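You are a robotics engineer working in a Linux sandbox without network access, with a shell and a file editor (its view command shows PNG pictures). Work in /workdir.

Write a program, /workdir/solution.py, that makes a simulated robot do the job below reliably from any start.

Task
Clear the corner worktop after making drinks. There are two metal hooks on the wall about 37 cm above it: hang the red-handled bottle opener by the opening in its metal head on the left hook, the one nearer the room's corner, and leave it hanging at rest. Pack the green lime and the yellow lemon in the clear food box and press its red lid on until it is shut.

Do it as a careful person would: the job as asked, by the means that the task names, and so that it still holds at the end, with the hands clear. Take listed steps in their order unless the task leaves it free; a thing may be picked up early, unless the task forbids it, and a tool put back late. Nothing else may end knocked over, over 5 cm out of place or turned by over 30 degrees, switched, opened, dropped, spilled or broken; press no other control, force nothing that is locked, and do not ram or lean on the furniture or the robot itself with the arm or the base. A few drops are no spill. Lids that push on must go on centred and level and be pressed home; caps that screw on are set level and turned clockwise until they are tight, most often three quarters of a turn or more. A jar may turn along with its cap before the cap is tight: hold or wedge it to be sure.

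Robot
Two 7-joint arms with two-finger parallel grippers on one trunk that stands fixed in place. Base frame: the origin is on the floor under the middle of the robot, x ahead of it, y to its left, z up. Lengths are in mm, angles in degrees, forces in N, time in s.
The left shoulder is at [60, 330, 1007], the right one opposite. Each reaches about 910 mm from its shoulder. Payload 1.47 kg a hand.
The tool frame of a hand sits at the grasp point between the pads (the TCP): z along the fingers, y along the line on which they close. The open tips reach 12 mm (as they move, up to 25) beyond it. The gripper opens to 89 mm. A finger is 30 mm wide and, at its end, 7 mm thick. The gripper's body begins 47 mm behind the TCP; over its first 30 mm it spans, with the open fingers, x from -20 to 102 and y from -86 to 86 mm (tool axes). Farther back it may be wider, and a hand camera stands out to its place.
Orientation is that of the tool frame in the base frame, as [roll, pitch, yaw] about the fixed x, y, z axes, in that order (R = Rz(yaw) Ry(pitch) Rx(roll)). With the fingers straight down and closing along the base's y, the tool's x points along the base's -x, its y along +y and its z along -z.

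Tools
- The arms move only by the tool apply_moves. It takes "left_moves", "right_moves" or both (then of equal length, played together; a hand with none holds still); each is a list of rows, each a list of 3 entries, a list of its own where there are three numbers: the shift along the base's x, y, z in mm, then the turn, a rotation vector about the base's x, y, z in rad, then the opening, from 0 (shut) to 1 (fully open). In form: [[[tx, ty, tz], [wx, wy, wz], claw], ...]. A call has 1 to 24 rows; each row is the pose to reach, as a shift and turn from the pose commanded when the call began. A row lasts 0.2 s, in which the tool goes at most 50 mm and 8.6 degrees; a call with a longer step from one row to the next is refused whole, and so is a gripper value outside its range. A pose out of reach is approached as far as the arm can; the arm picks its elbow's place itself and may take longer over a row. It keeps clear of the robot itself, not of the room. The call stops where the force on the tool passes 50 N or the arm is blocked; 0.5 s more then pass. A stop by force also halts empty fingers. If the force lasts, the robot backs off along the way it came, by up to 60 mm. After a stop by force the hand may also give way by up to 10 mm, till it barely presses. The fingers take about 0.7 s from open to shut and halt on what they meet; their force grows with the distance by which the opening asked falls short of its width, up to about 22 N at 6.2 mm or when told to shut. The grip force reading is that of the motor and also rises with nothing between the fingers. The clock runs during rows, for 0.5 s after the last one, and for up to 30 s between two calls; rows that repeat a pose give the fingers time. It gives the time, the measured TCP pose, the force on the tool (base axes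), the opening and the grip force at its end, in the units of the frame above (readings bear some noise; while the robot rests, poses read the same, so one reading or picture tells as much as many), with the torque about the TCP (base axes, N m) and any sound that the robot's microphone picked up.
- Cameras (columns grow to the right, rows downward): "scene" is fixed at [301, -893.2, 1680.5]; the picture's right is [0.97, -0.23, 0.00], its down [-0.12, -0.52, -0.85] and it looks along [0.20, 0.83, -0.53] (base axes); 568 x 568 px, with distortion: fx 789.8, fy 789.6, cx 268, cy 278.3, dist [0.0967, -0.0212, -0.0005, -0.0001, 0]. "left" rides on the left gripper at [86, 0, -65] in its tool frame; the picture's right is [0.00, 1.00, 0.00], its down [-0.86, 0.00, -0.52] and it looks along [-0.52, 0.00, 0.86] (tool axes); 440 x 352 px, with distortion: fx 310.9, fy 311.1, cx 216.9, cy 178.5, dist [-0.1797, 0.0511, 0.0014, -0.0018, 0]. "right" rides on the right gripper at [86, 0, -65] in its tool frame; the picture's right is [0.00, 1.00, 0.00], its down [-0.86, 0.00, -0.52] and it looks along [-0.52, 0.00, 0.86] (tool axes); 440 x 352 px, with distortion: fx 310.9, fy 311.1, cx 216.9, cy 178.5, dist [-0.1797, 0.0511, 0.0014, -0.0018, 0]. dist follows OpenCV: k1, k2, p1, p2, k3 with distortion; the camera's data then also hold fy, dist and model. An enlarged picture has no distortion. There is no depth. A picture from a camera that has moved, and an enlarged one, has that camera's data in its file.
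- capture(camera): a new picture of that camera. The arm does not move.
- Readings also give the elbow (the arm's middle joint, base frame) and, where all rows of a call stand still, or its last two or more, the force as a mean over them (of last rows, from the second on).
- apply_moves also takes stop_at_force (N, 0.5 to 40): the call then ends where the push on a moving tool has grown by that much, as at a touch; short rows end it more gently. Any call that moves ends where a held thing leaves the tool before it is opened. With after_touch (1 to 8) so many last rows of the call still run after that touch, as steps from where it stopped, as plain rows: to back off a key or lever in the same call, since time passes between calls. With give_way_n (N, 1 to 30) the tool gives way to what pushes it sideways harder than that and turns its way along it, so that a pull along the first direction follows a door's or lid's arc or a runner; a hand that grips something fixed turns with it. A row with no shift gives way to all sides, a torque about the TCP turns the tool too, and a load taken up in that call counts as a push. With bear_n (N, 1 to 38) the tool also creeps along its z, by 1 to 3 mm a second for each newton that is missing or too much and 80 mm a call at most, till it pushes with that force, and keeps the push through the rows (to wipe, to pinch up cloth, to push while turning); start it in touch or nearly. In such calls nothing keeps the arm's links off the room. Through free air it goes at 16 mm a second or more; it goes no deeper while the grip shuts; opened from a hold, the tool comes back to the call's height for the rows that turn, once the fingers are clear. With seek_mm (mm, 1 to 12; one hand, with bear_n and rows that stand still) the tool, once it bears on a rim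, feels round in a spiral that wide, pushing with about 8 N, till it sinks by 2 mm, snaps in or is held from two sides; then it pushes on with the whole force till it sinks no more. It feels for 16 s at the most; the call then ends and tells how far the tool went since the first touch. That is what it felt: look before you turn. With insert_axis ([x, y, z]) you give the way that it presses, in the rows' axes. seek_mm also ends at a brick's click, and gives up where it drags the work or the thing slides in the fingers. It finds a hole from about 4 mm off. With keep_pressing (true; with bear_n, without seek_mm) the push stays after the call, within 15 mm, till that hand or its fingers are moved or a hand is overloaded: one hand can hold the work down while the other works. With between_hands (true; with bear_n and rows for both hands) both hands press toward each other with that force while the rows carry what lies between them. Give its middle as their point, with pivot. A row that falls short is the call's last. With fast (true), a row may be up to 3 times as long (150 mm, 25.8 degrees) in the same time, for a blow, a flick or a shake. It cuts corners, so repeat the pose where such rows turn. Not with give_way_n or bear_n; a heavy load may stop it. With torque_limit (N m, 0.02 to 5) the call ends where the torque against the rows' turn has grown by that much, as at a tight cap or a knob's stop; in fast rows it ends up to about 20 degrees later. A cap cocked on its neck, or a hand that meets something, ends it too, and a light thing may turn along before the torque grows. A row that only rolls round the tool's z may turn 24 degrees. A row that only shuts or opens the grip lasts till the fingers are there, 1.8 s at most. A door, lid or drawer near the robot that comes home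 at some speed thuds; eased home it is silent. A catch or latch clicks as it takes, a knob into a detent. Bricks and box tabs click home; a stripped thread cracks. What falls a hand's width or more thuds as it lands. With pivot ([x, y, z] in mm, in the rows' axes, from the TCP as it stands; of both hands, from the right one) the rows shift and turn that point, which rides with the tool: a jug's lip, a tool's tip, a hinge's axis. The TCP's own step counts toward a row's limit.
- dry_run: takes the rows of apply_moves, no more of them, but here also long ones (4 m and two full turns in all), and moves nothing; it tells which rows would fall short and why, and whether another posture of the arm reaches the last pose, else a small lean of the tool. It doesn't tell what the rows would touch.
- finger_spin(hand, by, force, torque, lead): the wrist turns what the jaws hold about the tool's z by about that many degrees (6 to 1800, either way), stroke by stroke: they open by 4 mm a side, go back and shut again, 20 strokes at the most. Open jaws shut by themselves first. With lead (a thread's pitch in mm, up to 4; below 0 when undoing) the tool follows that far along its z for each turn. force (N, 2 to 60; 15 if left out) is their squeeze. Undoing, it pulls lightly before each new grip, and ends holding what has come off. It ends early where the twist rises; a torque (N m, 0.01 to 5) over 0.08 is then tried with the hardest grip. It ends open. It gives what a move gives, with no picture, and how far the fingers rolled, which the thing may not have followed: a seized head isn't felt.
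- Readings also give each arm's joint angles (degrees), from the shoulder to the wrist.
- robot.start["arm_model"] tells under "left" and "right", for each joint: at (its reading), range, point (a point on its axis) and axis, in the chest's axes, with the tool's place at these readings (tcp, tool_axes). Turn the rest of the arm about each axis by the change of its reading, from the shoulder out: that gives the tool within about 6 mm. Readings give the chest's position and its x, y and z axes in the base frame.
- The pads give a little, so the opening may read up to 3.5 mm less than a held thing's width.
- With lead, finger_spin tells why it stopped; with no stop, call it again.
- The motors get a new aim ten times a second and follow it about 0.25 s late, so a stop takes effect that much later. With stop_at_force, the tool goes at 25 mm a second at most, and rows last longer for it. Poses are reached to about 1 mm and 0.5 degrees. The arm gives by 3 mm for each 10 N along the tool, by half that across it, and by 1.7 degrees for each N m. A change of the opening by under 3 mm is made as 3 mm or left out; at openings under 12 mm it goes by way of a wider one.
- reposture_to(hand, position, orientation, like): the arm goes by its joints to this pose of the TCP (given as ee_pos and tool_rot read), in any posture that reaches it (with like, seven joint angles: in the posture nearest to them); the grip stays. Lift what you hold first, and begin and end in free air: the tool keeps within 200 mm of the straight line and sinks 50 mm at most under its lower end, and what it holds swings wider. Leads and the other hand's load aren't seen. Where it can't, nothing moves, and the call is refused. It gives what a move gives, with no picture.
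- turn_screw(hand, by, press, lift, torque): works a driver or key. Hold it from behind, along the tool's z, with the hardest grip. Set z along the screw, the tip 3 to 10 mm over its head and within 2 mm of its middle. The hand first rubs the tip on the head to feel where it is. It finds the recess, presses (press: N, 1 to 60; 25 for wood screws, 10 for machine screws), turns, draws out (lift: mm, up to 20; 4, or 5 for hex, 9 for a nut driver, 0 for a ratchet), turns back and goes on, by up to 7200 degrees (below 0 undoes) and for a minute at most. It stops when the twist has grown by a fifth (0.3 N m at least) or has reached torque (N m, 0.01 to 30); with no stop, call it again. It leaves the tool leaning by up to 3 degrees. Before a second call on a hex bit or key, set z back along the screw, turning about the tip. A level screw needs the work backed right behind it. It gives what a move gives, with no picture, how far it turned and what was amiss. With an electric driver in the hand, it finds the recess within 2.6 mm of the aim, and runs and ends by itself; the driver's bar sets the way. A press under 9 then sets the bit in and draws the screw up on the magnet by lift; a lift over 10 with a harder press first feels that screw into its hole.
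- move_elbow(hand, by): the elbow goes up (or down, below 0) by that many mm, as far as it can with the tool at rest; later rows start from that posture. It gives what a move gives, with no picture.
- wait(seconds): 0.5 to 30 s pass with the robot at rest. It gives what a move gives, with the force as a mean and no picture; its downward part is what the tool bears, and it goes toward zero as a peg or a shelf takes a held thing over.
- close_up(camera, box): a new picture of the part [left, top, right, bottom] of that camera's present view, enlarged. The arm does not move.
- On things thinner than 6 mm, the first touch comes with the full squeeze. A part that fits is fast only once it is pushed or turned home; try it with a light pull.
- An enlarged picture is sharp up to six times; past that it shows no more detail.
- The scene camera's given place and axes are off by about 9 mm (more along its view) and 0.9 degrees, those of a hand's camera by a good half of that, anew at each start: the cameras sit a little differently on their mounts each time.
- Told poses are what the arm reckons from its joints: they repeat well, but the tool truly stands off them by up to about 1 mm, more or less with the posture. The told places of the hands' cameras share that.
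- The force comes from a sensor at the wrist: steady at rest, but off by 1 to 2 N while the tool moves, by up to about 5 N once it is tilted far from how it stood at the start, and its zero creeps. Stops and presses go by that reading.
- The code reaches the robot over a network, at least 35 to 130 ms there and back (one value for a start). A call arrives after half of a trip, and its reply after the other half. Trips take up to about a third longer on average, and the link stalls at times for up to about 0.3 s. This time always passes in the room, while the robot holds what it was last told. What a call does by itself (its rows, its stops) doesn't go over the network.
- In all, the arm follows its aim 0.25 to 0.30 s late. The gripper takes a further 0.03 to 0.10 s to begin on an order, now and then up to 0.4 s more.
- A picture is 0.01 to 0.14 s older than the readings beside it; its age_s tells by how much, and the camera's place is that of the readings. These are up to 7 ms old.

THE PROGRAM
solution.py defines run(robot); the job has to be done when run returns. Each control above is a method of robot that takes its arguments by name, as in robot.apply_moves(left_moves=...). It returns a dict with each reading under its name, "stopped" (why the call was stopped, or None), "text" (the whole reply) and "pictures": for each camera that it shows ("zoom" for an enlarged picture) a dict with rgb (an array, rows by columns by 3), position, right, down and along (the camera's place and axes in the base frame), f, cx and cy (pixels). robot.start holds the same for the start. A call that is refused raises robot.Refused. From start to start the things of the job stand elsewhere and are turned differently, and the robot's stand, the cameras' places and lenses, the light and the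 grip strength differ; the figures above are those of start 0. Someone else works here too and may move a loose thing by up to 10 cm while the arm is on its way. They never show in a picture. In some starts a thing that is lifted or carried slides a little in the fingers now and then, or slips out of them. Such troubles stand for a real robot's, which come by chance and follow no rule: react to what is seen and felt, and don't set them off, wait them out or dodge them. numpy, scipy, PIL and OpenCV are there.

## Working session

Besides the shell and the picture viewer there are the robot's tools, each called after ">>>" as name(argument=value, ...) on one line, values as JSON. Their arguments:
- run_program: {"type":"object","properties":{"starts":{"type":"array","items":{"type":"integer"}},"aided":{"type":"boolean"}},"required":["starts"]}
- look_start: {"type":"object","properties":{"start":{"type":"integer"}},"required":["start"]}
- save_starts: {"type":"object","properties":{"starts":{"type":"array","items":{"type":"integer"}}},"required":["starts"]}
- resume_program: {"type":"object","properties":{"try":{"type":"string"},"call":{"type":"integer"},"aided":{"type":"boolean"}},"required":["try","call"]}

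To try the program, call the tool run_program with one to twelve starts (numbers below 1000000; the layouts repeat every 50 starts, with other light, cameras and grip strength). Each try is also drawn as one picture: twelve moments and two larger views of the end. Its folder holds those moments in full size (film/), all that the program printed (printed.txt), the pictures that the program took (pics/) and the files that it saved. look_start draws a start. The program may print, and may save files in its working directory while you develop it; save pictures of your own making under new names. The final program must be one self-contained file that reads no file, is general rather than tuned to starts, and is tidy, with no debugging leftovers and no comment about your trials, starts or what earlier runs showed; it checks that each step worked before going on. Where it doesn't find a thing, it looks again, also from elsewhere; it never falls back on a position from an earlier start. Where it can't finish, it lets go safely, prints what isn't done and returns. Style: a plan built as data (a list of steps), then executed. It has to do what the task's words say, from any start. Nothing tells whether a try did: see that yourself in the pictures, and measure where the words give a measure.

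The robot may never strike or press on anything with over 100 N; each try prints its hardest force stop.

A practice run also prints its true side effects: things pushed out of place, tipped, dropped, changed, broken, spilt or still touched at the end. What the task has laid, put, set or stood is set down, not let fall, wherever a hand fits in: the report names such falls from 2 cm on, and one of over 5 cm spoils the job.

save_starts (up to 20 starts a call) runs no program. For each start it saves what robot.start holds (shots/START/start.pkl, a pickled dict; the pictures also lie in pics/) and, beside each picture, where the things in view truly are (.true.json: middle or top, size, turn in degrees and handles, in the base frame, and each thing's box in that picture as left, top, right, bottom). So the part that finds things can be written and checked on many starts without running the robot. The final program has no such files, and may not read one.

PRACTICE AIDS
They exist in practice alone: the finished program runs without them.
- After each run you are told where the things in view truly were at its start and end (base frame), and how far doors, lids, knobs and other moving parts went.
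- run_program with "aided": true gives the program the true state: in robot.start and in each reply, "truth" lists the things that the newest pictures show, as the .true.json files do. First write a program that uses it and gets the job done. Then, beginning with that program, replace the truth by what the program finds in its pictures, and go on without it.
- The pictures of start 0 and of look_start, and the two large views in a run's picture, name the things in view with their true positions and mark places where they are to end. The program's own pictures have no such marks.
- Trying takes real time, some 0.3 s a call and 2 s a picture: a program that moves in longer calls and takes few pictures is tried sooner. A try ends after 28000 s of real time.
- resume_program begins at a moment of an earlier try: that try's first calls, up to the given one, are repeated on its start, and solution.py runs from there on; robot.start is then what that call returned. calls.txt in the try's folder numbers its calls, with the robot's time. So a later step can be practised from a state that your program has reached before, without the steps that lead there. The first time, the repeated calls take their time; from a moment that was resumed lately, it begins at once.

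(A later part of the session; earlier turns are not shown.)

```bash
cd /workdir; cat src/60_find.py src/65_cell.py
```

```text
# ---------------------------------------------------------------- finding things

MAP_STEP = 3.0
WORKTOP_AREA = ((-WORKTOP_DEPTH - 40, -900), (0, 0))
HOOK_AREA = ((60, 330), (660, 520))
# How far a guessed pose may be off, along and about the thing's own axes.
FLAT = (20, 20, 0.7, 0, 0, 0.4)
LOOSE = (15, 15, 8, 0.2, 0.2, 0.3)
ON_WALL = (20, 20, 8, 0, 0, 0)


def measure_mount(picture):
    """Where the camera sits on the hand, told by the outline of the fingers before a light wall."""
    def tip_edges(change, reach):
        picture.arm.mount = nudged(CAMERA_MOUNT, change)
        found = Edges(picture, finger_parts(picture.opening), picture.tool, reach, hidden_too=True)
        found.keep(found.points[:, 2] > tip_reach(picture.opening) - 22)
        return found

    def camera(change):
        return picture.tool @ nudged(CAMERA_MOUNT, change)

    def contrast(change):
        uv = picture.pixels(picture.tool.outer(edges.points), camera(change))
        inside, outside = picture.colours(np.array([uv - 4 * edges.normals, uv + 4 * edges.normals])) @ GREY
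        return np.mean((outside - inside) / (outside + inside + 10))

    def misses(change):
        return edges.misses(picture.tool, camera(change))

    edges = tip_edges(np.zeros(6), 2)
    best = max(np.mgrid[-16:17:2, -16:17:2, -28:29:4, :1, :1, :1].reshape(6, -1).T.astype(float), key=contrast)
    for reach in (6, 4, 2, 2):
        edges = tip_edges(best, reach)
        best = settle(misses, edges.weights, best, MOUNT_SPREAD, 0.6 * reach)
    return Fit(nudged(CAMERA_MOUNT, best), support(misses(best), edges.weights, 1.5), 1)


def plane_view(picture, plane, area, step):
    """The picture drawn onto a part of a plane: the points in the plane's frame, their colours, which are seen."""
    (x0, y0), (x1, y1) = area
    grid = np.mgrid[x0:x1:step, y0:y1:step, :1].transpose(1, 2, 3, 0)[:, :, 0]
    uv = picture.pixels(plane.outer(grid))
    return grid, picture.colours(uv), picture.shows(uv)


def fit_room(pictures, guess, reach):
    """Fit the dark worktop's outline: the tops of the upstands and the front edge."""
    back, side = np.linspace(-750, 0, 26), np.linspace(-WORKTOP_DEPTH, BACK_WALL, 20)
    cloud = ([(BACK_WALL, y, UPSTAND_HEIGHT) for y in back] + [(x, 0, UPSTAND_HEIGHT) for x in side]
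             + [(-WORKTOP_DEPTH, y, 0) for y in back])
    return fit(pictures, [Part(np.array(cloud), DARK)], guess, (30, 30, 0, 0, 0, 0.05), reach, 2.0)


def find_room(pictures):
    """Find the corner as two straight edges, square to each other, from the dark worktop to the light walls."""
    places, slopes = [], []
    for picture in pictures:
        plane = Pose((WORKTOP_HEIGHT + UPSTAND_HEIGHT) * Z)
        grid, colours, seen = plane_view(picture, plane, ((0, -900), (1400, 900)), 5.0)
        slope = np.stack(np.gradient(cv2.GaussianBlur(-darkness(colours), (0, 0), 1.0)), axis=-1)
        steep = ndimage.binary_erosion(seen, iterations=4) & (np.linalg.norm(slope, axis=-1) > 0.15)
        places.append(grid[steep][:, :2])
        slopes.append(slope[steep])
    places, slopes = np.vstack(places), np.vstack(slopes)

    def wall(angle, nearest, farthest):
        normal = heading(angle)[:2]
        weights = (slopes @ normal) * (unit(slopes) @ normal > 0.95)
        votes, bins = np.histogram(places @ normal, np.arange(nearest, farthest, 5.0), weights=weights)
        votes = ndimage.gaussian_filter1d(votes, 1.5)
        return votes.max(), bins[votes.argmax()] + 2.5

    found = []
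    for yaw in np.radians(np.arange(-75, 76)):
        (back, x), (side, y) = wall(yaw, WORKTOP_DEPTH + 100, 1300), wall(yaw + np.pi / 2, 100, 1100)
        found.append((back * side, yaw, about(2, yaw) @ [x - BACK_WALL, y, WORKTOP_HEIGHT]))
    _, yaw, corner = max(found, key=lambda entry: entry[0])
    return fit_room(pictures, level(corner, yaw), 25)


@cache
def stencil(thing, yaw):
    """A filter that answers with the contrast between a band inside the thing's outline and one outside it."""
    size = int((thing.half[0] + 30) / MAP_STEP)
    corners = (thing.parts[0].cloud @ about(2, yaw).T)[:, 1::-1] / MAP_STEP + size
    inside = cv2.fillConvexPoly(np.zeros((2 * size + 1,) * 2), cv2.convexHull(np.int32(16 * corners)), 1, shift=4) > 0
    inner = inside & ~ndimage.binary_erosion(inside, iterations=4)
    outer = ndimage.binary_dilation(inside, iterations=4) & ~inside
    return np.float32(inner / inner.sum() - outer / outer.sum())


def patches(picture, thing, plane, area, yaws, count):
    """Poses on a plane where the picture shows patches of the thing's size and colour, the best first."""
    plane = plane @ Pose(thing.rim_height * Z)
    grid, colours, seen = plane_view(picture, plane, area, MAP_STEP)
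    if seen.sum() < 100:
        return []
    tint = thing.parts[0].look.tint(colours)
    tint = np.float32(np.clip(tint - np.percentile(tint[seen], 35), 0, 1) * seen)
    scores = np.array([cv2.filter2D(tint, -1, stencil(thing, yaw), borderType=cv2.BORDER_CONSTANT) for yaw in yaws])
    found = []
    while len(found) < count and scores.max() > 0.15:
        k, i, j = np.unravel_index(scores.argmax(), scores.shape)
        found.append(plane @ level(grid[i, j] - thing.rim_height * Z, yaws[k]))
        alike = np.abs(wrap(yaws - yaws[k], np.pi)) < 0.6
        scores[alike[:, None, None] & (np.linalg.norm(grid - grid[i, j], axis=-1) < thing.half[1])] = 0
    return found


def either_way(thing, pose):
    """The pose, and if the thing's ends differ, the one in which its main part lies the other way round."""
    middle = Pose(thing.parts[0].cloud[:, 0].mean() * X)
    return [pose @ middle @ level(np.zeros(3), yaw) @ middle.inverse() for yaw in (0, np.pi)[:1 + thing.two_ended]]


def best_fit(pictures, thing, guesses, spread, reach):
    fits = [fit(pictures, thing.parts, pose, spread, reach, thing.roughness)
            for guess in guesses for pose in either_way(thing, guess)]
    return max(fits, key=lambda found: found.merit, default=Fit(Pose(np.zeros(3))))


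def search(picture, thing, room):
    """The best fit of a thing that lies flat anywhere on the worktop."""
    guesses = patches(picture, thing, room @ Pose(thing.half[2] * Z), WORKTOP_AREA, np.arange(18) * np.pi / 18, 3)
    return best_fit([picture], thing, guesses, FLAT, 15)


def tint_at(picture, thing, points):
    """How much of the thing's colour the picture shows at some points; a little where it does not show them."""
    uv = picture.pixels(points)
    return np.where(picture.shows(uv), thing.parts[0].look.tint(picture.colours(uv)), 0.3)


def coloured_places(pictures, thing, room):
    """Points over the worktop at which all the pictures show the thing's colour."""
    (x0, y0), (x1, y1) = WORKTOP_AREA
    points = room.outer(np.mgrid[x0:x1:6, y0:y1:6, 10:95:10].reshape(3, -1, 9).transpose(1, 2, 0))
    return points[np.min([tint_at(picture, thing, points) for picture in pictures], axis=0) > 0.7]


def search_aloft(pictures, thing, room, rng):
    """The best fit of a thing that may lean or lie on another: random poses are bred till they cover its colour."""
    places = coloured_places(pictures, thing, room)
    if not len(places):
        return Fit(room)
    cloud = thing.parts[0].cloud
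    middle, rays = cloud[:, 0].mean() * X, np.array([heading(angle) for angle in np.arange(16) * np.pi / 8])
    ends = (cloud - middle)[((cloud - middle) @ (rays / np.ptp(cloud, axis=0)).T).argmax(axis=0)] * [1, 1, 0]
    probes = middle + np.vstack([ends - 5 * rays, 0.4 * ends[::2], ends + 7 * rays])
    signs = np.repeat([1 / 24, -1 / 16], [24, 16])

    def poses(genes):
        lean = genes[:, 4:] * [thing is LID, 1]
        R = about(2, genes[:, 3]) @ turn(np.column_stack([lean, np.zeros(len(lean))]))
        return genes[:, :3] - R @ middle, R

    spread = np.array([12, 12, 8, 0.25, 0.25, 0.25])
    genes = np.column_stack([rng.choice(places, 12000), rng.uniform(0, np.pi, 12000), rng.normal(0, 0.45, (12000, 2))])
    families = np.arange(12000) % 6
    for shrink in (1, 0.7, 0.5, 0.3, 0.2):
        p, R = poses(genes)
        points = p[:, None] + probes @ R.transpose(0, 2, 1)
        score = sum(tint_at(picture, thing, points) @ signs for picture in pictures)
        score -= 0.02 * np.maximum(WORKTOP_HEIGHT - points[:, :16, 2].min(axis=1), 0)
        best = np.array([np.argsort(np.where(families == k, -score, np.inf))[:12] for k in range(6)])
        p, R, parents = p[best[:, 0]], R[best[:, 0]], np.repeat(best.ravel(), 40)
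        genes, families = genes[parents] + shrink * spread * rng.normal(size=(len(parents), 6)), families[parents]
    return best_fit(pictures, thing, map(Pose, p, R), LOOSE, 10)


def find_hooks(picture, room):
    """The hooks' plates from the corner outward, with their z axes out of the wall and their y axes up."""
    wall = room @ Pose(BACK_WALL * X, np.column_stack([-Y, Z, -X]))
    fits = [fit([picture], PLATE.parts, guess, ON_WALL, 12, PLATE.roughness)
            for guess in patches(picture, PLATE, wall, HOOK_AREA, np.zeros(1), 4)]
    return sorted((f.pose for f in fits if f.merit > 0.5), key=lambda pose: wall.inner(pose.p)[0])


# ---------------------------------------------------------------- what the robot knows

SURE = 0.55             # the merit of a fit that is believed
BOX_FLOOR = 4.0
# How far each thing may have shifted and turned in the hand, along and about its own axes.
HELD = {OPENER: (6, 1, 3, 0.15, 0.12, 0.05), LID: (5, 1, 1.5, 0.05, 0.1, 0.02),
        LIME: (3, 1.5, 3, 0, 0.1, 0.2), LEMON: (3, 1, 3, 0, 0.1, 0.1)}
LOOKOUTS = [(-270, -200), (-270, -520), (-400, -350), (-130, -130), (-130, -450), (-430, -130), (-400, -700)]


def views(targets, directions, distances):
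    """Ways to poses from which the camera sees a target in the part of its picture that the fingers leave free."""
    aim = (CAMERA_MOUNT @ Pose(np.zeros(3), turn(0.12 * X))).inverse()
    return [(0, [Pose(target - distance * unit(direction), axes(direction, np.cross(direction, Z + 0.01 * X))
                      @ about(2, roll)) @ aim])
            for target, direction, distance, roll in product(targets, directions, distances, np.arange(12) * np.pi / 6)]


def lies_flat(thing, pose):
    return abs(pose.p[2] - WORKTOP_HEIGHT - thing.half[2]) < 6 and pose.R[2, 2] > 0.995


class Cell:
    """The robot, and what it has found out about its surroundings."""

    def __init__(self, robot):
        self.robot, self.readings = robot, dict(robot.start)
        self.rng = np.random.default_rng(0)
        self.arms = {side: Arm(self, side) for side in SIDES}
        self.overviews = [Picture(robot.start["pictures"][side], self.arms[side]) for side in SIDES]
        self.room = None
        self.hook = None        # the middle of the hook's plate, with the room's axes
        self.poses = {}         # where each thing was last seen
        self.missing = {}       # where things were last that have to be searched for
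        self.snaps = 0

    def call(self, name, **arguments):
        reply = getattr(self.robot, name)(**arguments)
        self.readings.update(reply)
        self.snaps += "snap" in (reply.get("heard") or "")
        return reply

    def lose(self, thing, pose):
        self.poses.pop(thing, None)
        self.missing[thing] = pose

    def in_box(self, point):
        return BOX in self.poses and bool((np.abs(self.poses[BOX].inner(point)) < (70, 35, 25)).all())

    def laid(self, thing, pose):
        """The pose in which a thing lies flat at this place."""
        floor = WORKTOP_HEIGHT + BOX_FLOOR * (thing not in (BOX, LID) and self.in_box(pose.p))
        return level([*pose.p[:2], floor + thing.half[2]], pose.yaw)

    def clearances(self, balls, ignore=()):
        """The room between balls and the walls, and between them and the loose things."""
        points, radii = balls[..., :3], balls[..., 3]
        walls = furniture_distance(self.room.inner(points) + 6 * Z) - radii
        loose = [thing.distance(pose.inner(points)) - radii for thing, pose in self.poses.items() if thing not in ignore]
        return walls.min(), np.min(loose, initial=FAR)

    def look(self, arm):
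        """Take a picture, and measure in it how the load sits in the hand."""
        arm.call("wait", seconds=0.5)
        picture = Picture(self.call("capture", camera=arm.side)["pictures"][arm.side], arm)
        if thing := arm.held:
            found = max((fit([picture], thing.parts, arm.pose @ arm.in_hand, HELD[thing], reach, thing.roughness)
                         for reach in (4, 9, 16)), key=lambda f: f.support)
            if found.support > 0.45:
                arm.in_hand = arm.pose.inverse() @ found.pose
            elif thing not in FRUIT:
                raise Setback(f"the {thing.name} does not sit in the hand as it should")
            picture.hide(thing.parts, arm.pose @ arm.in_hand)
        return picture

    def spot(self, picture, thing, least=SURE):
        """Look for a thing in a picture and note where it is. Tells whether it was seen."""
        last = self.poses.get(thing)
        if last and not lies_flat(thing, last):
            found = fit([picture], thing.parts, last, np.divide(LOOSE, 4), 8, thing.roughness)
        else:
            guesses = filter(None, [last, search(picture, thing, self.room).pose])
            found = best_fit([picture], thing, [self.laid(thing, guess) for guess in guesses], FLAT, 8)
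        if found.merit < least:
            return False
        self.poses[thing] = found.pose
        if last and thing is not OPENER and found.pose.R[:, 0] @ last.R[:, 0] < 0:
            self.poses[thing] = found.pose @ level(np.zeros(3), np.pi)
        return True

    def survey(self, picture, but):
        """Note anew where the things lie that a picture happens to show."""
        for thing, pose in list(self.poses.items()):
            if thing is not but and lies_flat(thing, pose):
                self.spot(picture, thing, 0.75)

    def look_from(self, ways_for, target):
        """Take a picture with the arm that is at work or else the nearer one, whichever gets to one of its ways."""
        arms = sorted(self.arms.values(), key=lambda arm: (arm.resting, np.linalg.norm(arm.kin.shoulder - target)))
        for arm in arms:
            try:
                arm.move(ways_for(arm))
                if arm.width < 60:
                    arm.grip(70)
                return self.look(arm)
            except Setback:
                if arm is arms[-1]:
                    raise

    def look_down(self, target, distances=(330, 400), unlike=None):
        """Take a picture of a place on the worktop, if need be from another side than an earlier one."""
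        def ways_for(arm):
            outward = unit((target - arm.kin.shoulder) * [1, 1, 0])
            slants = [(0.3, 0), (0.7, 0)] + [(0, 0), (0.6, -1.1), (0.6, 1.1)] * bool(unlike)
            directions = [unit(slope * about(2, swing) @ outward - Z) for slope, swing in slants]
            return views([target], [d for d in directions if not unlike or d @ unit(target - unlike.camera.p) < 0.91],
                         distances)

        return self.look_from(ways_for, target)

    def inspect(self, thing, place):
        """Look at a place from two sides, and note the thing if it is there, be it flat or leaning."""
        first = self.look_down(place, (260, 330))
        pictures = [first, self.look_down(place, (260, 330), first)]
        guesses = [self.laid(thing, search(picture, thing, self.room).pose) for picture in pictures]
        found = best_fit(pictures, thing, guesses, FLAT, 8)
        if thing is not BOX and found.merit < 0.9:
            aloft = search_aloft(pictures, thing, self.room, self.rng)
            found = aloft if aloft.merit > found.merit + 0.12 else found
        if found.merit > SURE:
            self.poses[thing] = found.pose

    def find(self, thing):
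        """Unless it is known where a thing is, look for it: first where it last was, then all over the worktop."""
        targets = [self.room.outer([x, y, 20]) for x, y in LOOKOUTS]
        if thing in self.missing:
            x, y, _ = self.room.inner(self.missing[thing].p)
            targets.insert(0, self.room.outer([min(x, -100), min(y, -100), 20]))
        while thing not in self.poses:
            if not targets:
                raise Setback(f"the {thing.name} is nowhere to be seen")
            picture = self.look_down(targets.pop(0))
            self.survey(picture, thing)
            found = search(picture, thing, self.room)
            if found.merit > 0.9:
                self.spot(picture, thing)
            elif found.merit > 0.2:
                self.inspect(thing, found.pose.p)
```

```bash
cd /workdir; cat src/70_handle.py
```

```text
# ---------------------------------------------------------------- picking up and setting down

LIFT = 85.0
OVERSHOOT = 6.0         # how far a move that feels for a touch aims beyond it
HANDY_PLACE = np.array([480.0, 50, WORKTOP_HEIGHT])
# Where on each thing the finger tips bear to draw it nearer.
DRAG_POINT = {BOX: (0, 0, -26), LID: (0, 0, 4), OPENER: (-15, 0, 10), LIME: (0, 0, 23), LEMON: (0, 0, 28)}


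@dataclass
class Hold:
    """A way to grip a thing."""
    cost: float
    tool: Pose              # in the thing's frame
    width: float            # how far the fingers must open to get round it
    twist: Pose             # how the shutting fingers turn it

    @property
    def in_hand(self):
        return self.tool.inverse() @ self.twist


def leaning_holds(thing, point, depth, rolls, pitches, skews):
    """Holds with the finger tips up to depth beyond a point of the thing, but clear of the worktop."""
    point = np.array(point, float)
    for roll, pitch, skew in product(*({*angles, *np.negative(angles)} for angles in (rolls, pitches, skews))):
        slant = np.radians(skew) * (thing is OPENER)
        width = (thing.width + 31 * abs(np.sin(slant))) / np.cos(slant)
        fingers = np.vstack([hand_balls(width + more) for more in (0, 10)])
        for yaw in (skew, skew + 180):
            R = Rotation.from_euler("ZXY", [yaw, roll, pitch], degrees=True).as_matrix() @ FINGERS_DOWN
            tool = Pose(point, R).backed(tip_reach(thing.width) - depth)
            balls = moved(tool, fingers)
            short = max((balls[:, 3] - balls[:, 2]).max() + 1.3 - thing.half[2], 0) / -R[2, 2]
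            if short <= max(depth - 3, 0):
                cost = 0.05 * abs(roll) + 0.06 * abs(pitch) + (skew != 0) + 0.03 * abs(skew)
                yield Hold(cost, tool.backed(short), width, level(point, slant) @ Pose(-point))


@cache
def holds(thing):
    if thing is OPENER:
        return list(leaning_holds(thing, (-15, 0, 0), 9.5, (0, 10, 20), (0, 15, 30, 45), (0, 20, 40)))
    if thing is LID:
        rim = [hold for x, y in product((-12, 12), (-42.5, 42.5))
               for hold in leaning_holds(thing, (x, y, 5), 0, (0,), (0, 12), (0,))]
        return [hold for hold in rim if hold.in_hand.p[0] < 0]
    return list(leaning_holds(thing, (0, 0, 0), 8, (0, 15, 30), (0, 12, 30, 45), (0, 30, 60) if thing is LIME else (0,)))


def approach(tool):
    """The poses on the way to a grip, and the one to which the thing is lifted."""
    return [tool.backed(50).shifted(65 * Z), tool.backed(50), tool, tool.shifted(LIFT * Z)]


@dataclass
class Grasp:
    arm: Arm
    hold: Hold
    opening: float


def crowding(cell, tool, opening, ignore, more_balls=NO_LOAD):
    """What it costs that the hand comes near to walls and loose things on its way to this pose."""
    balls = [moved(tool.backed(distance), hand_balls(opening)) for distance in (0, 15, 30, 50)]
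    walls, loose = cell.clearances(np.vstack(balls + [more_balls]), ignore)
    return 0.1 * (max(7 - walls, 0) ** 2 + max(5 - loose, 0) ** 2) if walls > 3 and loose > -6 else np.inf


def hold_crowding(cell, thing, hold, opening):
    pose = cell.poses[thing]
    swept = moved(pose.shifted(3 * Z) @ hold.twist, thing.balls) if hold.twist.yaw else NO_LOAD
    return crowding(cell, pose @ hold.tool, opening, [thing], swept)


def choose_grasp(cell, thing, onward):
    """The best grasp from which the thing can go one of the ways that onward gives for its pose in the hand."""
    options = []
    for hold in holds(thing):
        crowd, spare = min((hold_crowding(cell, thing, hold, hold.width + spare) + (22 - spare) / 8, spare)
                           for spare in (22, 15, 10))
        options.append((hold.cost + crowd, hold, hold.width + spare))
    least, best = np.inf, None
    for cost, hold, opening in sorted(options, key=lambda option: option[0]):
        ways = None
        for arm in cell.arms.values():
            if cost + 2 * GOOD_POSTURE >= least:
                return best
            reach, posture = Space(arm, opening, NO_LOAD).best_posture(approach(cell.poses[thing] @ hold.tool), arm.q)
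            if cost + reach < least:
                ways = onward(hold.in_hand) if ways is None else ways
                loaded = Space(arm, thing.width, moved(hold.in_hand, thing.balls))
                more, poses, _ = loaded.best_way(ways, posture, least - cost - reach)
                if poses:
                    least, best = cost + reach + more, Grasp(arm, hold, opening)
    return best


def stays(cell, arm, thing, within):
    """Look at a thing and what lies near it. Tells whether it is still within that many mm of where it was."""
    picture, before = cell.look(arm), cell.poses[thing]
    cell.survey(picture, thing)
    if not cell.spot(picture, thing):
        cell.lose(thing, before)
        return False
    distance, angle = cell.poses[thing].gap(before)
    return distance < within and angle < 0.5


def take(cell, thing, grasp):
    """Grip and lift a thing. Tells whether that was done; it is not if the thing has been moved."""
    arm, hold = grasp.arm, grasp.hold
    crowd = hold_crowding(cell, thing, hold, grasp.opening)
    arm.grip(grasp.opening)
    way_out = arm.move([(0, approach(cell.poses[thing] @ hold.tool))])[:1]
    try:
        for within in (15, 8):
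            if not stays(cell, arm, thing, within) or hold_crowding(cell, thing, hold, grasp.opening) > crowd + 2:
                return False
            above, near, tool, _ = approach(cell.poses[thing] @ hold.tool)
            way_out = [near, above]
            if arm.feel(near, 5, 10) > 2.5:
                raise Setback(f"something is in the way above the {thing.name}")
        overshoot = 0 if thing is not LID else OVERSHOOT if lies_flat(LID, cell.poses[LID]) else 1.5
        if arm.feel(tool.backed(-overshoot), 1.5 if thing is LID else 4) > overshoot + 4:
            raise Setback(f"the fingers do not get round the {thing.name}")
        arm.grip(0)
        if not 0.75 < arm.width / thing.width < 1.3:
            arm.grip(grasp.opening)
            cell.lose(thing, cell.poses[thing])
            raise Setback(f"the fingers did not catch the {thing.name}")
        arm.held, arm.in_hand = thing, arm.pose.inverse() @ cell.poses.pop(thing) @ hold.twist
        way_out = [arm.pose.shifted(LIFT * Z)]
    finally:
        arm.retreat(way_out)
    cell.look(arm)
    return True


def let_go(cell, arm, spare):
    """Open the hand by that much. Tells whether there was room for that."""
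    cell.poses[arm.held], arm.held = arm.pose @ arm.in_hand, None
    arm.grip(min(arm.width + spare, FULL_OPENING))
    return arm.width > arm.aim - 2


def back_away(arm):
    arm.retreat(approach(arm.pose)[1::-1])


def setting_ways(cell, thing, in_hand):
    """Ways to set a thing down on a free place of the worktop that is easy to reach."""
    ways = []
    for x, y in product(range(-420, -150, 45), range(-640, -130, 45)):
        place = cell.room.outer([x, y, thing.half[2]])
        free = cell.clearances(np.append(place, thing.half[0])[None], [thing])[1]
        if free > 25:
            cost = np.linalg.norm(place - HANDY_PLACE) / 100 + max(60 - free, 0) / 20
            tools = [level(place, yaw) @ in_hand.inverse() for yaw in np.arange(8) * np.pi / 4]
            ways += [(cost, [tool.shifted(LIFT * Z), tool]) for tool in tools]
    return sorted(ways, key=lambda way: way[0])[:96]


def set_down(cell, arm):
    """Lower the load onto a free place, or where there is no way to one, straight down, and let go on touch."""
    thing = arm.held
    try:
        arm.move(setting_ways(cell, thing, arm.in_hand))
    except Setback:
        if not arm.held:
            raise
    height = (arm.pose @ arm.in_hand).p[2] - WORKTOP_HEIGHT - thing.half[2]
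    arm.feel(arm.pose.shifted(-(height + 2 * OVERSHOOT) * Z), 2)
    let_go(cell, arm, 16)
    back_away(arm)
    cell.poses[thing] = cell.laid(thing, cell.poses[thing])


def handiest_arm(cell, ways):
    """The arm that is best placed to go one of the ways with shut, empty fingers."""
    return min(cell.arms.values(), key=lambda arm: Space(arm, 0, NO_LOAD).best_way(ways, arm.q)[0] + arm.resting)


def dragging_ways(cell, thing):
    pose = cell.poses[thing]
    gap = (cell.room.outer(np.clip(cell.room.inner(HANDY_PLACE), -400, -200)) - pose.p) * [1, 1, 0]
    pull = gap * min(1, 80 / np.linalg.norm(gap))

    def bumps(swing):
        swept = np.array([moved(pose.shifted(part * about(2, swing) @ pull), thing.balls) for part in (0.5, 1)])
        return abs(swing) + max(15 - cell.clearances(swept, [thing])[1], 0) / 10

    pull = about(2, min((0, -0.4, 0.4, -0.8, 0.8), key=bumps)) @ pull
    ways = []
    for lean, swing, roll in product((0.15, 0.45, 0.75), np.arange(8) * np.pi / 4, np.arange(4) * np.pi / 2):
        R = about(2, swing) @ about(1, lean) @ about(2, roll) @ FINGERS_DOWN
        balls = moved(Pose(np.zeros(3), R), hand_balls(0))
        lowest = balls[balls[:, 2] < balls[:, 2].min() + 0.1].mean(axis=0)
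        tool = Pose(pose.outer(DRAG_POINT[thing]) - lowest[:3] + lowest[3] * Z, R)
        cost = lean + crowding(cell, tool, 0, FRUIT if thing is BOX else [thing])
        ways.append((cost, approach(tool)[:3] + [tool.shifted(pull)]))
    return ways


def drag(cell, thing):
    """Draw a thing that is out of reach or too near a wall toward the robot, under the tips of the shut fingers."""
    ways = dragging_ways(cell, thing)
    arm = handiest_arm(cell, ways)
    arm.grip(0)
    _, near, start, end = arm.move(ways)
    pose = cell.poses[thing]
    if not stays(cell, arm, thing, 5):
        return
    try:
        cell.lose(thing, pose)
        arm.feel(near, 3, 10)
        arm.feel(start.backed(-OVERSHOOT), 2)
        arm.rows([arm.pose] * 2 + arm.pose.steps(arm.pose.shifted(end.p - start.p), 5, 1), bear_n=4)
        cell.lose(thing, pose.shifted(end.p - start.p))
    finally:
        back_away(arm)


def pick_up(cell, thing, onward):
    """Pick a thing up so that it can go its way. If no grasp allows that, move it to a handier place first."""
    for _ in range(6):
        cell.find(thing)
        suited = choose_grasp(cell, thing, onward)
        grasp = suited or choose_grasp(cell, thing, partial(setting_ways, cell, thing))
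        if grasp is None:
            drag(cell, thing)
        elif take(cell, thing, grasp):
            if suited:
                return grasp.arm
            set_down(cell, grasp.arm)
    raise Setback(f"the {thing.name} could not be picked up")


def fetch_box(cell, thing, onward):
    """See that the box stands where an arm can bring a thing to it."""
    for _ in range(4):
        cell.find(BOX)
        upright = [hold.in_hand for hold in holds(thing) if hold.cost == 0]
        if not any(map(onward, upright)):
            raise Setback(f"the food box has no room for the {thing.name}")
        if any(Space(arm, thing.width, moved(in_hand, thing.balls)).best_way(onward(in_hand), arm.q)[1]
               for arm in cell.arms.values() for in_hand in upright):
            return
        drag(cell, BOX)
    raise Setback("the food box stays out of reach")
```

```bash
cd /workdir; cat src/80_steps.py
```

```text
# ---------------------------------------------------------------- getting one's bearings

def find_corner(cell):
    if cell.room:
        for arm in cell.arms.values():
            arm.glide(Pose(arm.pose.p, turn(0.3 * Z) @ arm.pose.R))
            arm.rest = arm.q
            cell.overviews.append(cell.look(arm))
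    found = find_room(cell.overviews)
    cell.room = found.pose
    if found.support < 0.15:
        raise Setback("the corner of the worktop is not to be made out")


def ready_arm(side, cell):
    """Measure where the arm's camera sits, look the corner over with it and choose a place for the arm to rest."""
    arm, room = cell.arms[side], cell.room
    arm.grip(FULL_OPENING)
    y = {"left": -200, "right": -420}[side] + cell.rng.uniform(-60, 60)
    arm.move(views([room.outer([0, y, 240])], [room.R @ [1, s, -0.2] for s in (0, 0.4)], [280]))
    found = measure_mount(cell.look(arm))
    arm.mount = found.pose if found.support > SURE else CAMERA_MOUNT
    if found.support <= SURE:
        raise Setback(f"the {side} fingers are not to be made out")
    arm.move(views([room.outer([-200, -200, 0])], [room.R @ [x, y, -1] for x, y in ((0.5, 0.5), (0.6, 0))], [480]))
    cell.overviews.append(cell.look(arm))
    pictures = [picture for picture in cell.overviews if picture.arm.mount is not CAMERA_MOUNT]
    cell.room = fit_room(pictures, room, 25).pose
    outward = 1 if side == "left" else -1
    arm.move([(0, [Pose(np.array([x, outward * y, 1300.0]), axes(-Z, -X))]) for x, y in ((250, 350), (200, 280))])
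    arm.rest = arm.q


def find_things(cell):
    for thing, picture in product(THINGS, cell.overviews):
        if thing not in cell.poses:
            cell.spot(picture, thing, 0.7)


# ---------------------------------------------------------------- the bottle opener

RING_BAR = 67.0         # where, along the opener, its head bears on the hook
HANGING = Pose(np.array([-20.0, 0, -114]), axes(-X, Z))
# The head's way onto the hook, from the middle of the plate: into the wall, up, and the opener's lean in degrees.
THREADING = [(-150, 15, 80), (-55, 5, 55), (-22, -5, 55), (-22, -40, 55), (-21, -41, 32), (-21, -41, 8), (-20, -52, 8)]


def find_left_hook(cell):
    room = cell.room

    def look_at(target, slants, distance):
        ways = views([target], [room.R @ [1, y, z] for y, z in product(slants, (0, -0.3))], [distance])
        return cell.look_from(lambda arm: ways, target)

    middle = room.outer([0, cell.rng.uniform(-380, -320), 410])
    plates = find_hooks(look_at(middle, (0, -0.3, 0.3), 430), room)
    if len(plates) < 2:
        raise Setback("the two hooks are not to be seen")
    pictures = [look_at(plates[0].p, slants, 200) for slants in ((-0.5, -0.2), (0.3, 0.6))]
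    found = fit(pictures, PLATE.parts, plates[0], ON_WALL, 10, PLATE.roughness)
    if found.merit < SURE:
        raise Setback("the left hook is not to be made out")
    cell.hook = Pose(found.pose.p, room.R)
    cell.room = room @ Pose((room.inner(found.pose.p)[0] - BACK_WALL) * X)


def hanging_ways(cell, in_hand):
    if in_hand.R[0, 0] < 0:
        return []
    ways = []
    for swing in (0, -0.25, 0.25):
        poses = [cell.hook @ level([x, 0, z], swing) @ Pose(np.zeros(3), about(1, np.radians(lean)) @ HANGING.R)
                 @ Pose(-RING_BAR * X) @ in_hand.inverse() for x, z, lean in THREADING]
        if cell.clearances(np.array([moved(pose, hand_balls(45)) for pose in poses]), THINGS)[0] > 5:
            ways.append((4 * abs(swing), poses + approach(poses[-1])[1::-1]))
    return ways


def thread(arm, way):
    """Pass the opener's head over the hook and lower it. Tells whether the hook bears it; if not, backs out."""
    way_out = []
    try:
        for before, pose in zip(way, way[1:-1]):
            way_out.insert(0, before)
            if arm.feel(pose, 3, 5) > 3:
                return False
        way_out.insert(0, way[-2])
        if arm.feel(way[-1], 1.5, 1) < 2:
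            return False
        way_out = []
        return True
    finally:
        arm.retreat(way_out)


def hang_opener(cell):
    arm = pick_up(cell, OPENER, partial(hanging_ways, cell))
    for _ in range(3):
        arm.move(hanging_ways(cell, arm.in_hand))
        cell.look(arm)
        if thread(arm, arm.move(hanging_ways(cell, arm.in_hand))[:len(THREADING)]):
            let_go(cell, arm, 24)
            return back_away(arm)
    raise Setback("the opener does not get onto the hook")


def opener_hangs(cell):
    if OPENER in cell.poses and cell.poses[OPENER].p[2] < WORKTOP_HEIGHT + 2 * CLUTTER_HEIGHT:
        return False
    pose = cell.poses[OPENER] = cell.hook @ HANGING
    ways = views([pose.p], [cell.room.R @ [1, y, -0.3] for y in (0, -0.4, 0.4)], [260])
    picture = cell.look_from(lambda arm: ways, pose.p)
    for count in range(20):
        found = fit([picture], OPENER.parts[:1], pose, (8, 15, 5, 0, 0.05, 0.2), 20, OPENER.roughness)
        if found.merit < SURE or found.pose.gap(cell.poses[OPENER])[0] > 25:
            break
        if count and found.pose.gap(pose)[0] < 1:
            return True
        pose, picture = found.pose, cell.look(picture.arm)
    cell.lose(OPENER, cell.missing.get(OPENER, pose))
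    return False


# ---------------------------------------------------------------- the fruit

RELEASE_GAP = 6.0
# How high over the box's floor each fruit is let go: lower down, the fingers have no room to open.
RELEASE_HEIGHT = {LIME: 3.0, LEMON: 10.0}


def placings(cell, fruit, in_hand, width, height):
    """Tool poses that hold a fruit that high over the box's floor, the best for each turn of the hand: (cost, pose)."""
    box = cell.poses[BOX]
    others = [moved(box.inverse() @ cell.poses[other], other.balls) for other in FRUIT
              if other is not fruit and other in cell.poses and cell.in_box(cell.poses[other].p)]
    fingers = hand_balls(width + RELEASE_GAP)[len(PALM_BALLS):]
    places = np.mgrid[-45:46:1.5, -3:3.1:1.5, :1].reshape(3, -1).T
    middle = (BOX_FLOOR - BOX.half[2] + fruit.half[2]) * Z
    found = []
    for yaw in np.radians([90 * k + a for k in range(4) for a in (0, 10, 37, 41, 45, 49, 53, 80)]):
        R = about(2, yaw) @ FINGERS_DOWN
        tool = Pose(middle + height * Z - R @ in_hand.p, R)
        balls = np.vstack([moved(level(middle, (tool @ in_hand).yaw), fruit.balls), moved(tool, fingers)])
        points = balls[:, :3] + places[:, None]
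        distance = np.minimum.reduce([tub_distance(points)] + [ball_distance(other, points) + 1 for other in others])
        room = (distance - balls[:, 3]).min(axis=1)
        cost = 0.25 * np.maximum(3 - room, 0) ** 2
        if fruit is LIME and not others:
            cost += 0.4 * np.maximum(33 - np.abs(places[:, 0]), 0) + 4 * (abs(np.cos(yaw)) > 0.3)
        for end in (-1, 1):
            k = np.where(end * places[:, 0] >= 0, cost - 0.001 * room, np.inf).argmin()
            if room[k] > -2.5:
                found.append((cost[k], box @ tool.shifted(places[k])))
    return found


def packing_ways(cell, fruit, in_hand, width=None, height=None):
    """Ways from a pose with a view of the box, over it and down into it."""
    if fruit is LEMON and abs(in_hand.R[0, 0]) < 0.8:
        return []
    ways = []
    for cost, tool in placings(cell, fruit, in_hand, width or fruit.width - 2.5, height or RELEASE_HEIGHT[fruit]):
        ahead = tool.inner(cell.poses[BOX].p)[0]
        lookout = tool.shifted((LIFT + 15) * Z + (ahead - 65) * tool.R[:, 0])
        ways.append((cost - ahead / 100, [lookout, tool.shifted((LIFT - 10) * Z), tool]))
    return sorted(ways, key=lambda way: way[0])[:24]


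def box_stays(cell, arm, least=SURE):
    """Look at the box and what is in it. Tells whether it is about where it was; if it is not seen, looks again."""
    before = cell.poses[BOX]
    packed = {fruit: before.inverse() @ cell.poses[fruit] for fruit in FRUIT
              if fruit in cell.poses and cell.in_box(cell.poses[fruit].p)}
    picture = cell.look(arm)
    if not cell.spot(picture, BOX, least):
        arm.move([(rise / -100, [arm.pose.shifted(rise * Z)]) for rise in (140, 90, 40)])
        picture = cell.look(arm)
        if not cell.spot(picture, BOX):
            cell.lose(BOX, before)
            raise Setback("the food box is not to be seen")
        before = None
    for fruit, pose in packed.items():
        cell.poses[fruit] = cell.poses[BOX] @ pose
        cell.spot(picture, fruit, 0.7)
    return before is not None and np.all(np.less(cell.poses[BOX].gap(before), (12, 0.12)))


def lower_into_box(cell, arm, height):
    """Lower a fruit into the box and let go. Tells whether that was done; if not, it is held over the box again."""
    fruit = arm.held
    way = arm.move(packing_ways(cell, fruit, arm.in_hand, arm.width, height))
    for stage, least in ((1, SURE), (2, 0.45)):
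        if not box_stays(cell, arm, least):
            return False
        ways = packing_ways(cell, fruit, arm.in_hand, arm.width, height) or [(0, way)]
        way = min(ways, key=lambda other: other[0] + np.dot(other[1][-1].gap(way[-1]), (0.05, 3)))[1]
        arm.move([(0, way[1:])])
    try:
        if arm.feel(way[-1], 2.5) > 7:
            return False
        if not let_go(cell, arm, RELEASE_GAP):
            arm.grip(0)
            arm.held = fruit
            del cell.poses[fruit]
        return not arm.held
    finally:
        arm.retreat([way[1]])


def pack(fruit, cell):
    onward = partial(packing_ways, cell, fruit)
    fetch_box(cell, fruit, onward)
    arm = pick_up(cell, fruit, onward)
    if not any(lower_into_box(cell, arm, RELEASE_HEIGHT[fruit] + more) for more in (0, 0, 3, 6, 12)):
        raise Setback(f"the {fruit.name} does not get down into the box")
    cell.poses[fruit] = cell.laid(fruit, cell.poses[fruit])


def is_packed(fruit, cell):
    """Whether the fruit lies in the box, and if it is the first, leaves room for the second."""
    cell.find(BOX)
    picture = cell.look_down(cell.poses[BOX].p, (240, 290))
    cell.survey(picture, fruit)
    for thing in (BOX, fruit):
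        if not cell.spot(picture, thing):
            cell.lose(thing, cell.poses.get(thing) or cell.missing[thing])
            cell.find(thing)
    if not cell.in_box(cell.poses[fruit].p):
        return False
    if LEMON in cell.poses and cell.in_box(cell.poses[LEMON].p):
        return True
    upright = min(holds(LEMON), key=lambda hold: hold.cost)
    return any(cost < 2 for cost, _ in packing_ways(cell, LEMON, upright.in_hand))


# ---------------------------------------------------------------- the lid

SEATED = 31.0           # the lid's middle above the box's, when it lies on but is not yet shut
RECESS = 4.4            # the floor of the lid's recess above its middle
LID_HINGE = np.array([0, -47.0, -3])    # where the lid's held side meets the box's rim
# The lid's way onto the box: how far beyond its place, how high, and how many degrees its free side is raised.
# From a view of the box it comes down beside it and slides in: its tabs and its held side square the box up.
COVERING = [(92, 80, 0), (-58, 45, 8), (-58, 2.5, 8), (3, 2.5, 8), (2.3, 2.5, 0), (2.3, -OVERSHOOT, 0)]


def covering_ways(cell, in_hand):
    in_hand = in_hand @ level(np.zeros(3), np.pi * (in_hand.inverse().p[1] > 0))
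    return [(0, [cell.poses[BOX] @ level(SEATED * Z, yaw) @ Pose(LID_HINGE + [0, y, z], turn(np.radians(raised) * X))
                 @ Pose(-LID_HINGE) @ in_hand.inverse() for y, z, raised in COVERING]) for yaw in (0, np.pi)]


def slide_lid_on(cell, arm):
    """Lay the lid on the box and let go. Tells whether that was done; if not, it is held over the box again."""
    arm.move(covering_ways(cell, arm.in_hand))
    if not box_stays(cell, arm, 0.5):
        return False
    way = min((poses for _, poses in covering_ways(cell, arm.in_hand)), key=lambda poses: poses[0].gap(arm.pose)[1])
    arm.glide(way[1])
    try:
        if any(arm.feel(pose, 5, 4) > 4 for pose in way[2:-1]) or abs(arm.feel(way[-1], 2, 2) - OVERSHOOT) > 3:
            return False
        cell.look(arm)
        if (arm.pose @ arm.in_hand).R[2, 2] < np.cos(0.05):
            return False
        let_go(cell, arm, 12)
        return True
    finally:
        arm.retreat([arm.pose.shifted(LIFT * Z)])


def put_lid_on(cell):
    onward = partial(covering_ways, cell)
    fetch_box(cell, LID, onward)
    arm = pick_up(cell, LID, onward)
    if not any(slide_lid_on(cell, arm) for _ in range(4)):
        raise Setback("the lid does not settle on the box")


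def lid_lies_on(cell):
    if BOX in cell.poses:
        seated = cell.poses[BOX] @ Pose(SEATED * Z)
        picture = cell.look_down(seated.p, (220, 280))
        found = fit([picture], LID.parts, seated, (8, 8, 2, 0.05, 0.05, 0.1), 14, LID.roughness)
        off = seated.inner(found.pose.p)
        if found.merit > SURE and np.all(np.abs(off) < (8, 12, 5)) and found.pose.R[2, 2] > np.cos(0.06):
            cell.poses[LID], cell.poses[BOX] = found.pose, cell.laid(BOX, found.pose)
            return True
    if LID in cell.poses and not lies_flat(LID, cell.poses[LID]):
        cell.lose(LID, cell.poses[LID])
    return False


def press_lid(cell):
    """Press the lid's middle with the shut fingers, harder each time, till it snaps."""
    top = cell.poses[BOX].outer((SEATED + RECESS) * Z)
    tools = [Pose(top, about(2, yaw) @ FINGERS_DOWN).backed(tip_reach(0)) for yaw in np.arange(8) * np.pi / 4]
    ways = [(0, [tool.backed(50), tool.backed(-OVERSHOOT)]) for tool in tools]
    arm = handiest_arm(cell, ways)
    arm.grip(0)
    above, deepest = arm.move(ways)
    if not stays(cell, arm, LID, 8):
        raise Setback("the food box has been moved")
    snaps = cell.snaps
    try:
        if abs(arm.feel(deepest, 2, 2) - OVERSHOOT) > 3.5:
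            raise Setback("the lid does not lie level on the box")
        for force in (15, 26, 38):
            arm.rows([arm.pose] * 10, bear_n=force)
            if cell.snaps > snaps:
                return
        raise Setback("the lid does not snap shut")
    finally:
        arm.retreat([above.backed(30)])


def withdraw_hands(cell):
    for arm in sorted(cell.arms.values(), key=lambda arm: arm.resting):
        arm.withdraw()


# ---------------------------------------------------------------- the plan

@dataclass
class Step:
    name: str
    act: Callable
    check: Callable = None      # a look at the result, where the act does not check it itself
    needs: str = None           # the step that must have worked before
    may_undo: bool = False      # whether a failure calls that earlier step into doubt


PLAN = [
    Step("find the corner", find_corner),
    Step("ready the right arm", partial(ready_arm, "right"), needs="find the corner"),
    Step("ready the left arm", partial(ready_arm, "left"), needs="ready the right arm"),
    Step("look the worktop over", find_things, needs="ready the left arm"),
    Step("find the left hook", find_left_hook, needs="look the worktop over"),
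    Step("hang the bottle opener", hang_opener, opener_hangs, "find the left hook"),
    Step("pack the lime", partial(pack, LIME), partial(is_packed, LIME), "look the worktop over"),
    Step("pack the lemon", partial(pack, LEMON), partial(is_packed, LEMON), "pack the lime", True),
    Step("put the lid on", put_lid_on, lid_lies_on, "pack the lemon"),
    Step("press the lid shut", press_lid, needs="put the lid on", may_undo=True),
    Step("withdraw the hands", withdraw_hands, needs="find the corner"),
]
ATTEMPTS = 6


def attempt(cell, action):
    """Do something; if it goes wrong, say so and set down what a hand holds. Tells whether it worked."""
    try:
        return action(cell) is not False
    except (Setback, cell.robot.Refused) as setback:
        print(f"Setback: {setback}.")
    for arm in cell.arms.values():
        if arm.held:
            try:
                set_down(cell, arm)
            except (Setback, cell.robot.Refused) as setback:
                print(f"Setback: {setback}.")
    return False


def carry_out(cell, step):
    earlier = next((other for other in PLAN if other.name == step.needs), None)
    for _ in range(ATTEMPTS):
        worked = attempt(cell, step.act)
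        if attempt(cell, step.check) if step.check else worked:
            return True
        if step.may_undo and not attempt(cell, earlier.check) and not carry_out(cell, earlier):
            break
    return False


def run(robot):
    cell, done = Cell(robot), {None}
    for step in PLAN:
        if step.needs in done and carry_out(cell, step):
            done.add(step.name)
        else:
            print(f"Not done: {step.name}.")
```

```bash
cd /workdir; cat tmp/wrap.py; echo -----; cat tmp/lg.py; echo ----; cat tmp/ed.py; echo ----; cat tmp/off.py; head -c 1500 tmp/dev.py
```

```text
# ================================================================ development wrapper
import pickle as _pk, time as _tm, traceback as _tb
np.set_printoptions(precision=1,suppress=True,linewidth=170)
_LOG=[]; _TRUE={}; _T0=_tm.time()
import re as _re, builtins as _bi
_F=open('dev.txt','w')
def _w(*a): _F.write(_re.sub(r'(?<=\S) +',' ',' '.join(map(str,a))).replace('[ ','[')+'\n'); _F.flush()
def print(*a,**k): _bi.print(*a); _w(*a)
def _p(c,*a): _w('%6.1f'%c.readings['t'],*a)
_call=Cell.call
def _call2(s,name,**kw):
    was={x:a.pose for x,a in s.arms.items()}
    try: rep=_call(s,name,**kw)
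    except s.robot.Refused as e: _p(s,'   REFUSED',name,str(e)[:150]); raise
    if name=='capture':
        _TRUE.clear(); _TRUE.update({t['name']:t for t in rep.get('truth') or []})
        a=s.arms[kw['camera']]
        _LOG.append(dict(data=rep['pictures'][a.side],side=a.side,readings={k:v for k,v in s.readings.items() if k not in('pictures','truth','arm_model')},truth=dict(_TRUE),
            mount=(a.mount.p,a.mount.R),room=s.room and (s.room.p,s.room.R),poses={t.name:(p.p,p.R) for t,p in s.poses.items()},held=a.held and (a.held.name,a.in_hand.p,a.in_hand.R)))
    elif rep.get('heard') or (rep.get('stopped') and 'as much as was asked' not in rep['stopped']): _p(s,'   !',name,rep.get('stopped'),rep.get('heard'))
    return rep
Cell.call=_call2
def _err(th,pose):
    t=_TRUE.get(th.name)
    if not t or 'centre' not in t: return ''
    return 'err %s %.0f°'%(pose.p-t['centre'],np.degrees(wrap(pose.yaw-np.radians(t['yaw']),2*np.pi if th is OPENER else np.pi)))
_fit=fit; _last=[]
def fit(*a,**k):
    f=_fit(*a,**k); _last.append(f); del _last[:-2]; return f
_spot=Cell.spot
def _spot2(s,pic,th,*a):
    old=s.poses.get(th); ok=_spot(s,pic,th,*a); f=max(_last,key=lambda f:f.merit) if old and lies_flat(th,old) else _last[-1]
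    if ok or (f.seen>.5 and (not a or a[0]<.6)): _p(s,'    #%d'%(len(_LOG)-1),th.name,'seen' if ok else 'NOT SEEN','%.2f/%.2f'%(f.support,f.seen),f.pose.p,'moved %.0f'%f.pose.gap(old)[0] if old else '',_err(th,f.pose))
    return ok
Cell.spot=_spot2
_look=Cell.look
def _look2(s,arm,*a,**k):
    try: return _look(s,arm,*a,**k)
    finally:
        if arm.held: _p(s,'    #%d'%(len(_LOG)-1),'in hand %.2f'%max(f.support for f in _last),arm.in_hand.p,np.degrees(turn_vector(arm.in_hand.R)),'w',arm.width,_err(arm.held,arm.pose@arm.in_hand))
Cell.look=_look2
_cg=choose_grasp
def choose_grasp(c,th,on):
    t=_tm.time(); g=_cg(c,th,on); _p(c,'  grasp',th.name,g and (g.arm.side,(c.poses[th]@g.hold).R[:,2].round(2).tolist(),g.opening),'%.1fs'%(_tm.time()-t)); return g
_feel=Arm.feel
def _feel2(s,goal,force,*a):
    r=_feel(s,goal,force,*a)
    if r>1.6: _p(s.cell,'   feel left %.1f'%r,s.pose.p-goal.p,s.pose.p,s.read('force'))
    return r
Arm.feel=_feel2
_travel=Arm.travel
def _travel2(s,goal):
    t=s.cell.readings['t']; n=len(s.shunned); r=_travel(s,goal)
    if not r or len(s.shunned)>n or s.held: _p(s.cell,'   travel',s.side,r,'shunned',len(s.shunned)-n,'%.0fs'%(s.cell.readings['t']-t),np.degrees(goal))
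    return r
Arm.travel=_travel2
_mm=measure_mount
def measure_mount(p):
    f=_mm(p); _w('   mount %.2f'%f.support,f.pose.p-CAMERA_MOUNT.p); return f
_co=carry_out
def carry_out(c,step):
    _p(c,'STEP',step.name,'(real %.0fs)'%(_tm.time()-_T0)); r=_co(c,step)
    if 'corner' in step.name or 'ready' in step.name: _p(c,'   room',c.room.p,'%.2f'%np.degrees(c.room.yaw))
    if 'hook' in step.name and r: _p(c,'   hook',c.hook.p,c.room.inner(c.hook.p))
    return r
_run=run
def run(robot):
    try: _run(robot)
    except Exception: print(_tb.format_exc())
    finally: _pk.dump(({k:v for k,v in robot.start.items()},_LOG),open('log.pkl','wb')); print('END real %.0fs'%(_tm.time()-_T0))
-----
import pickle,time,glob,sys,types
exec(''.join(open(f).read() for f in sorted(glob.glob('/workdir/src/*.py'))))
sys.path.insert(0,'/workdir/tmp'); import geo; from mont import mont
np.set_printoptions(precision=1,suppress=True,linewidth=170)
_s=open('/workdir/tmp/vz.py').read(); exec(_s[_s.index('def trueroom'):_s.index('MOUNTS=')]); exec(_s[_s.index('def rect('):])
BY={t.name:t for t in THINGS}
def load(run):
    st,L=pickle.load(open(glob.glob(f'/workdir/runs/{run}/log.pkl')[0],'rb')); P=[]
    final={e['side']:Pose(*e['mount']) for e in L}
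    for e in L:
        a=FakeArm(e['side']); a.mount=final[e['side']]; p=a.pic(e['data'],e['readings']); p.truth=e['truth']; p.t=e['readings']['t']
        p.room=e['room'] and Pose(*e['room']); p.poses={BY[n]:Pose(*v) for n,v in e['poses'].items()}; p.held=e['held'] and (BY[e['held'][0]],Pose(*e['held'][1:])); P.append(p)
    return st,P
def tp(p,th):
    t=p.truth.get(th.name); return t and level(t['centre'],np.radians(t['yaw']))
def show(run,ids,cols=3,sc=1,g=0.7,overlay=True):
    st,P=load(run); ims=[]
    for i in ids:
        p=P[i]; items=[(t.parts,q) for t,q in p.poses.items()]+([(p.held[0].parts,p.tool@p.held[1])] if p.held else [])
        im=draw(p,items if overlay else [],sc,g); cv2.putText(im,'#%d %s t=%.0f'%(i,p.arm.side,p.t),(3,12),0,0.45,(0,255,255)); ims.append(im)
    mont(ims,cols,'/workdir/tmp/m1.png',1)
if __name__=='__main__': show(sys.argv[1],eval('['+sys.argv[2]+']'),*(eval(a) for a in sys.argv[3:]))
----
def sub(f,a,b,n=1):
    import glob
    f=glob.glob('/workdir/src/%s*'%f)[0] if f[0].isdigit() else '/workdir/'+f
    s=open(f).read(); assert a in s,(f,a); open(f,'w').write(s.replace(a,b,n))
def between(f,a,b,new):
    import glob
    f=glob.glob('/workdir/src/%s*'%f)[0] if f[0].isdigit() else '/workdir/'+f
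    s=open(f).read(); i=s.index(a); j=s.index(b,i) if b else len(s); open(f,'w').write(s[:i]+new+s[j:])
----
"""Offline planning over all layouts."""
from lg import *
class Rob:
    class Refused(Exception): pass
    def __init__(s,st): s.start=st
def mk(s):
    st=geo.load(s); c=Cell(Rob(st)); c.room=trueroom(s); T=geo.truth(s)
    for th in THINGS:
        if th.name in T: c.poses[th]=level(T[th.name]['centre'],np.radians(T[th.name]['yaw']))
    c.poses.setdefault(LID,c.room@Pose(np.array([-368,-582,13.])))
    c.hook=c.room@Pose(np.array([-5.5,-294,422.]))
    for side,a in c.arms.items():
        _,_,q=Space(a,88,NO_LOAD).best_way([(0,[Pose(np.array([x,(1 if side=='left' else -1)*y,1300.]),axes(-Z,-X))]) for x,y in ((250,350),(200,280))],a.q)
        a.rest=q; c.readings[side+'_joint angles']=np.degrees(q)
    return c
def desc(c,th,g):
    if not g: return 'NONE'
    R=(c.poses[th]@g.hold.tool).R; return '%s r%.0f t%.0f k%.0f o%.0f'%(g.arm.side[0],np.degrees(np.arcsin(abs(R[2,1]))),np.degrees(np.arccos(-R[2,2])),abs(np.degrees(g.hold.twist.yaw)),g.opening-g.hold.width)
def plan(s):
    c=mk(s); out=['%2d box %s'%(s,c.poses[BOX].p[:2].astype(int))]; t=time.time()
    for th,on in ((OPENER,partial(hanging_ways,c)),(LIME,partial(packing_ways,c,LIME)),(LEMON,partial(packing_ways,c,LEMON)),(LID,partial(covering_ways,c))):
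        if th not in c.poses: out.append('%s ?'%th.name); continue
        g=choose_grasp(c,th,on); d=desc(c,th,g)
        if not g: d='STAGE '+desc(c,th,choose_grasp(c,th,partial(setting_ways,c,th)))
        out.append(d)
        if th is OPENER: c.poses[th]=c.hook@HANGING
        if th is LIME:
            w=g and Space(g.arm,46,moved(g.hold.in_hand,th.balls)).best_way(on(g.hold.in_hand),g.arm.q)[1]
            c.poses[th]=c.laid(th,w[-1]@g.hold.in_hand) if w else c.poses[BOX]@level([32,0,-3],np.pi/2)
        if th is LEMON: c.poses.pop(th)
    return ' | '.join(out)+' %.0fs'%(time.time()-t)
if __name__=='__main__':
    from multiprocessing import Pool
    for l in Pool(2).imap(plan,eval(sys.argv[1])): print(l,flush=True)

import pickle
np.set_printoptions(precision=1,suppress=True,linewidth=170)
class Cell:
    def __init__(s,robot,room):
        s.robot=robot; s.readings=dict(robot.start); s.room=room; s.rng=np.random.default_rng(0); s.log=[]; s.things=[]
        s.arms={x:Arm(s,x) for x in SIDES}
    def blocks(s,ignore=()): return [b for n,b in s.things if n not in ignore]
    def call(s,name,**kw):
        try: rep=getattr(s.robot,name)(**kw)
        except s.robot.Refused as e: print('  REFUSED',name,kw.get('like'),e); raise
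        s.readings.update(rep); s.rep=rep
        extra={k:v for k,v in rep.items() if not k.startswith(('left_','right_','chest','truth','text','pictures','stopped','taken','right joints','left joints')) and k not in ('t','stops so far')}
        if name=='reposture_to':
            d=np.array(rep[kw['hand']+'_joint angles'])-kw['like']
            a=s.arms[kw['hand']]; cc=a.kin.body(np.radians([kw['like'],rep[kw['hand']+'_joint angles']]),hand_balls(88))[0]; e=np.linalg.norm(cc[0]-cc[1],axis=1)[9:].max()
            if e>12: print('  hop dev %.0f'%e,np.array(kw['like']),d)
        if extra or rep['stopped']: print('  !',name,rep.get('t'),rep['stopped'],extra)
        return rep['stopped']
    def shot(s,tag,cam,box=None):
        rep=s.robot.capture(camera=cam) if box is None else s.robot.close_up(camera=cam,box=box)
        s.log.append((tag,list(rep['pictures'].values())[0],{k:v for k,v in s.readings.items() if k!='pictures'},rep.get('truth')))
        pickle.dum
```

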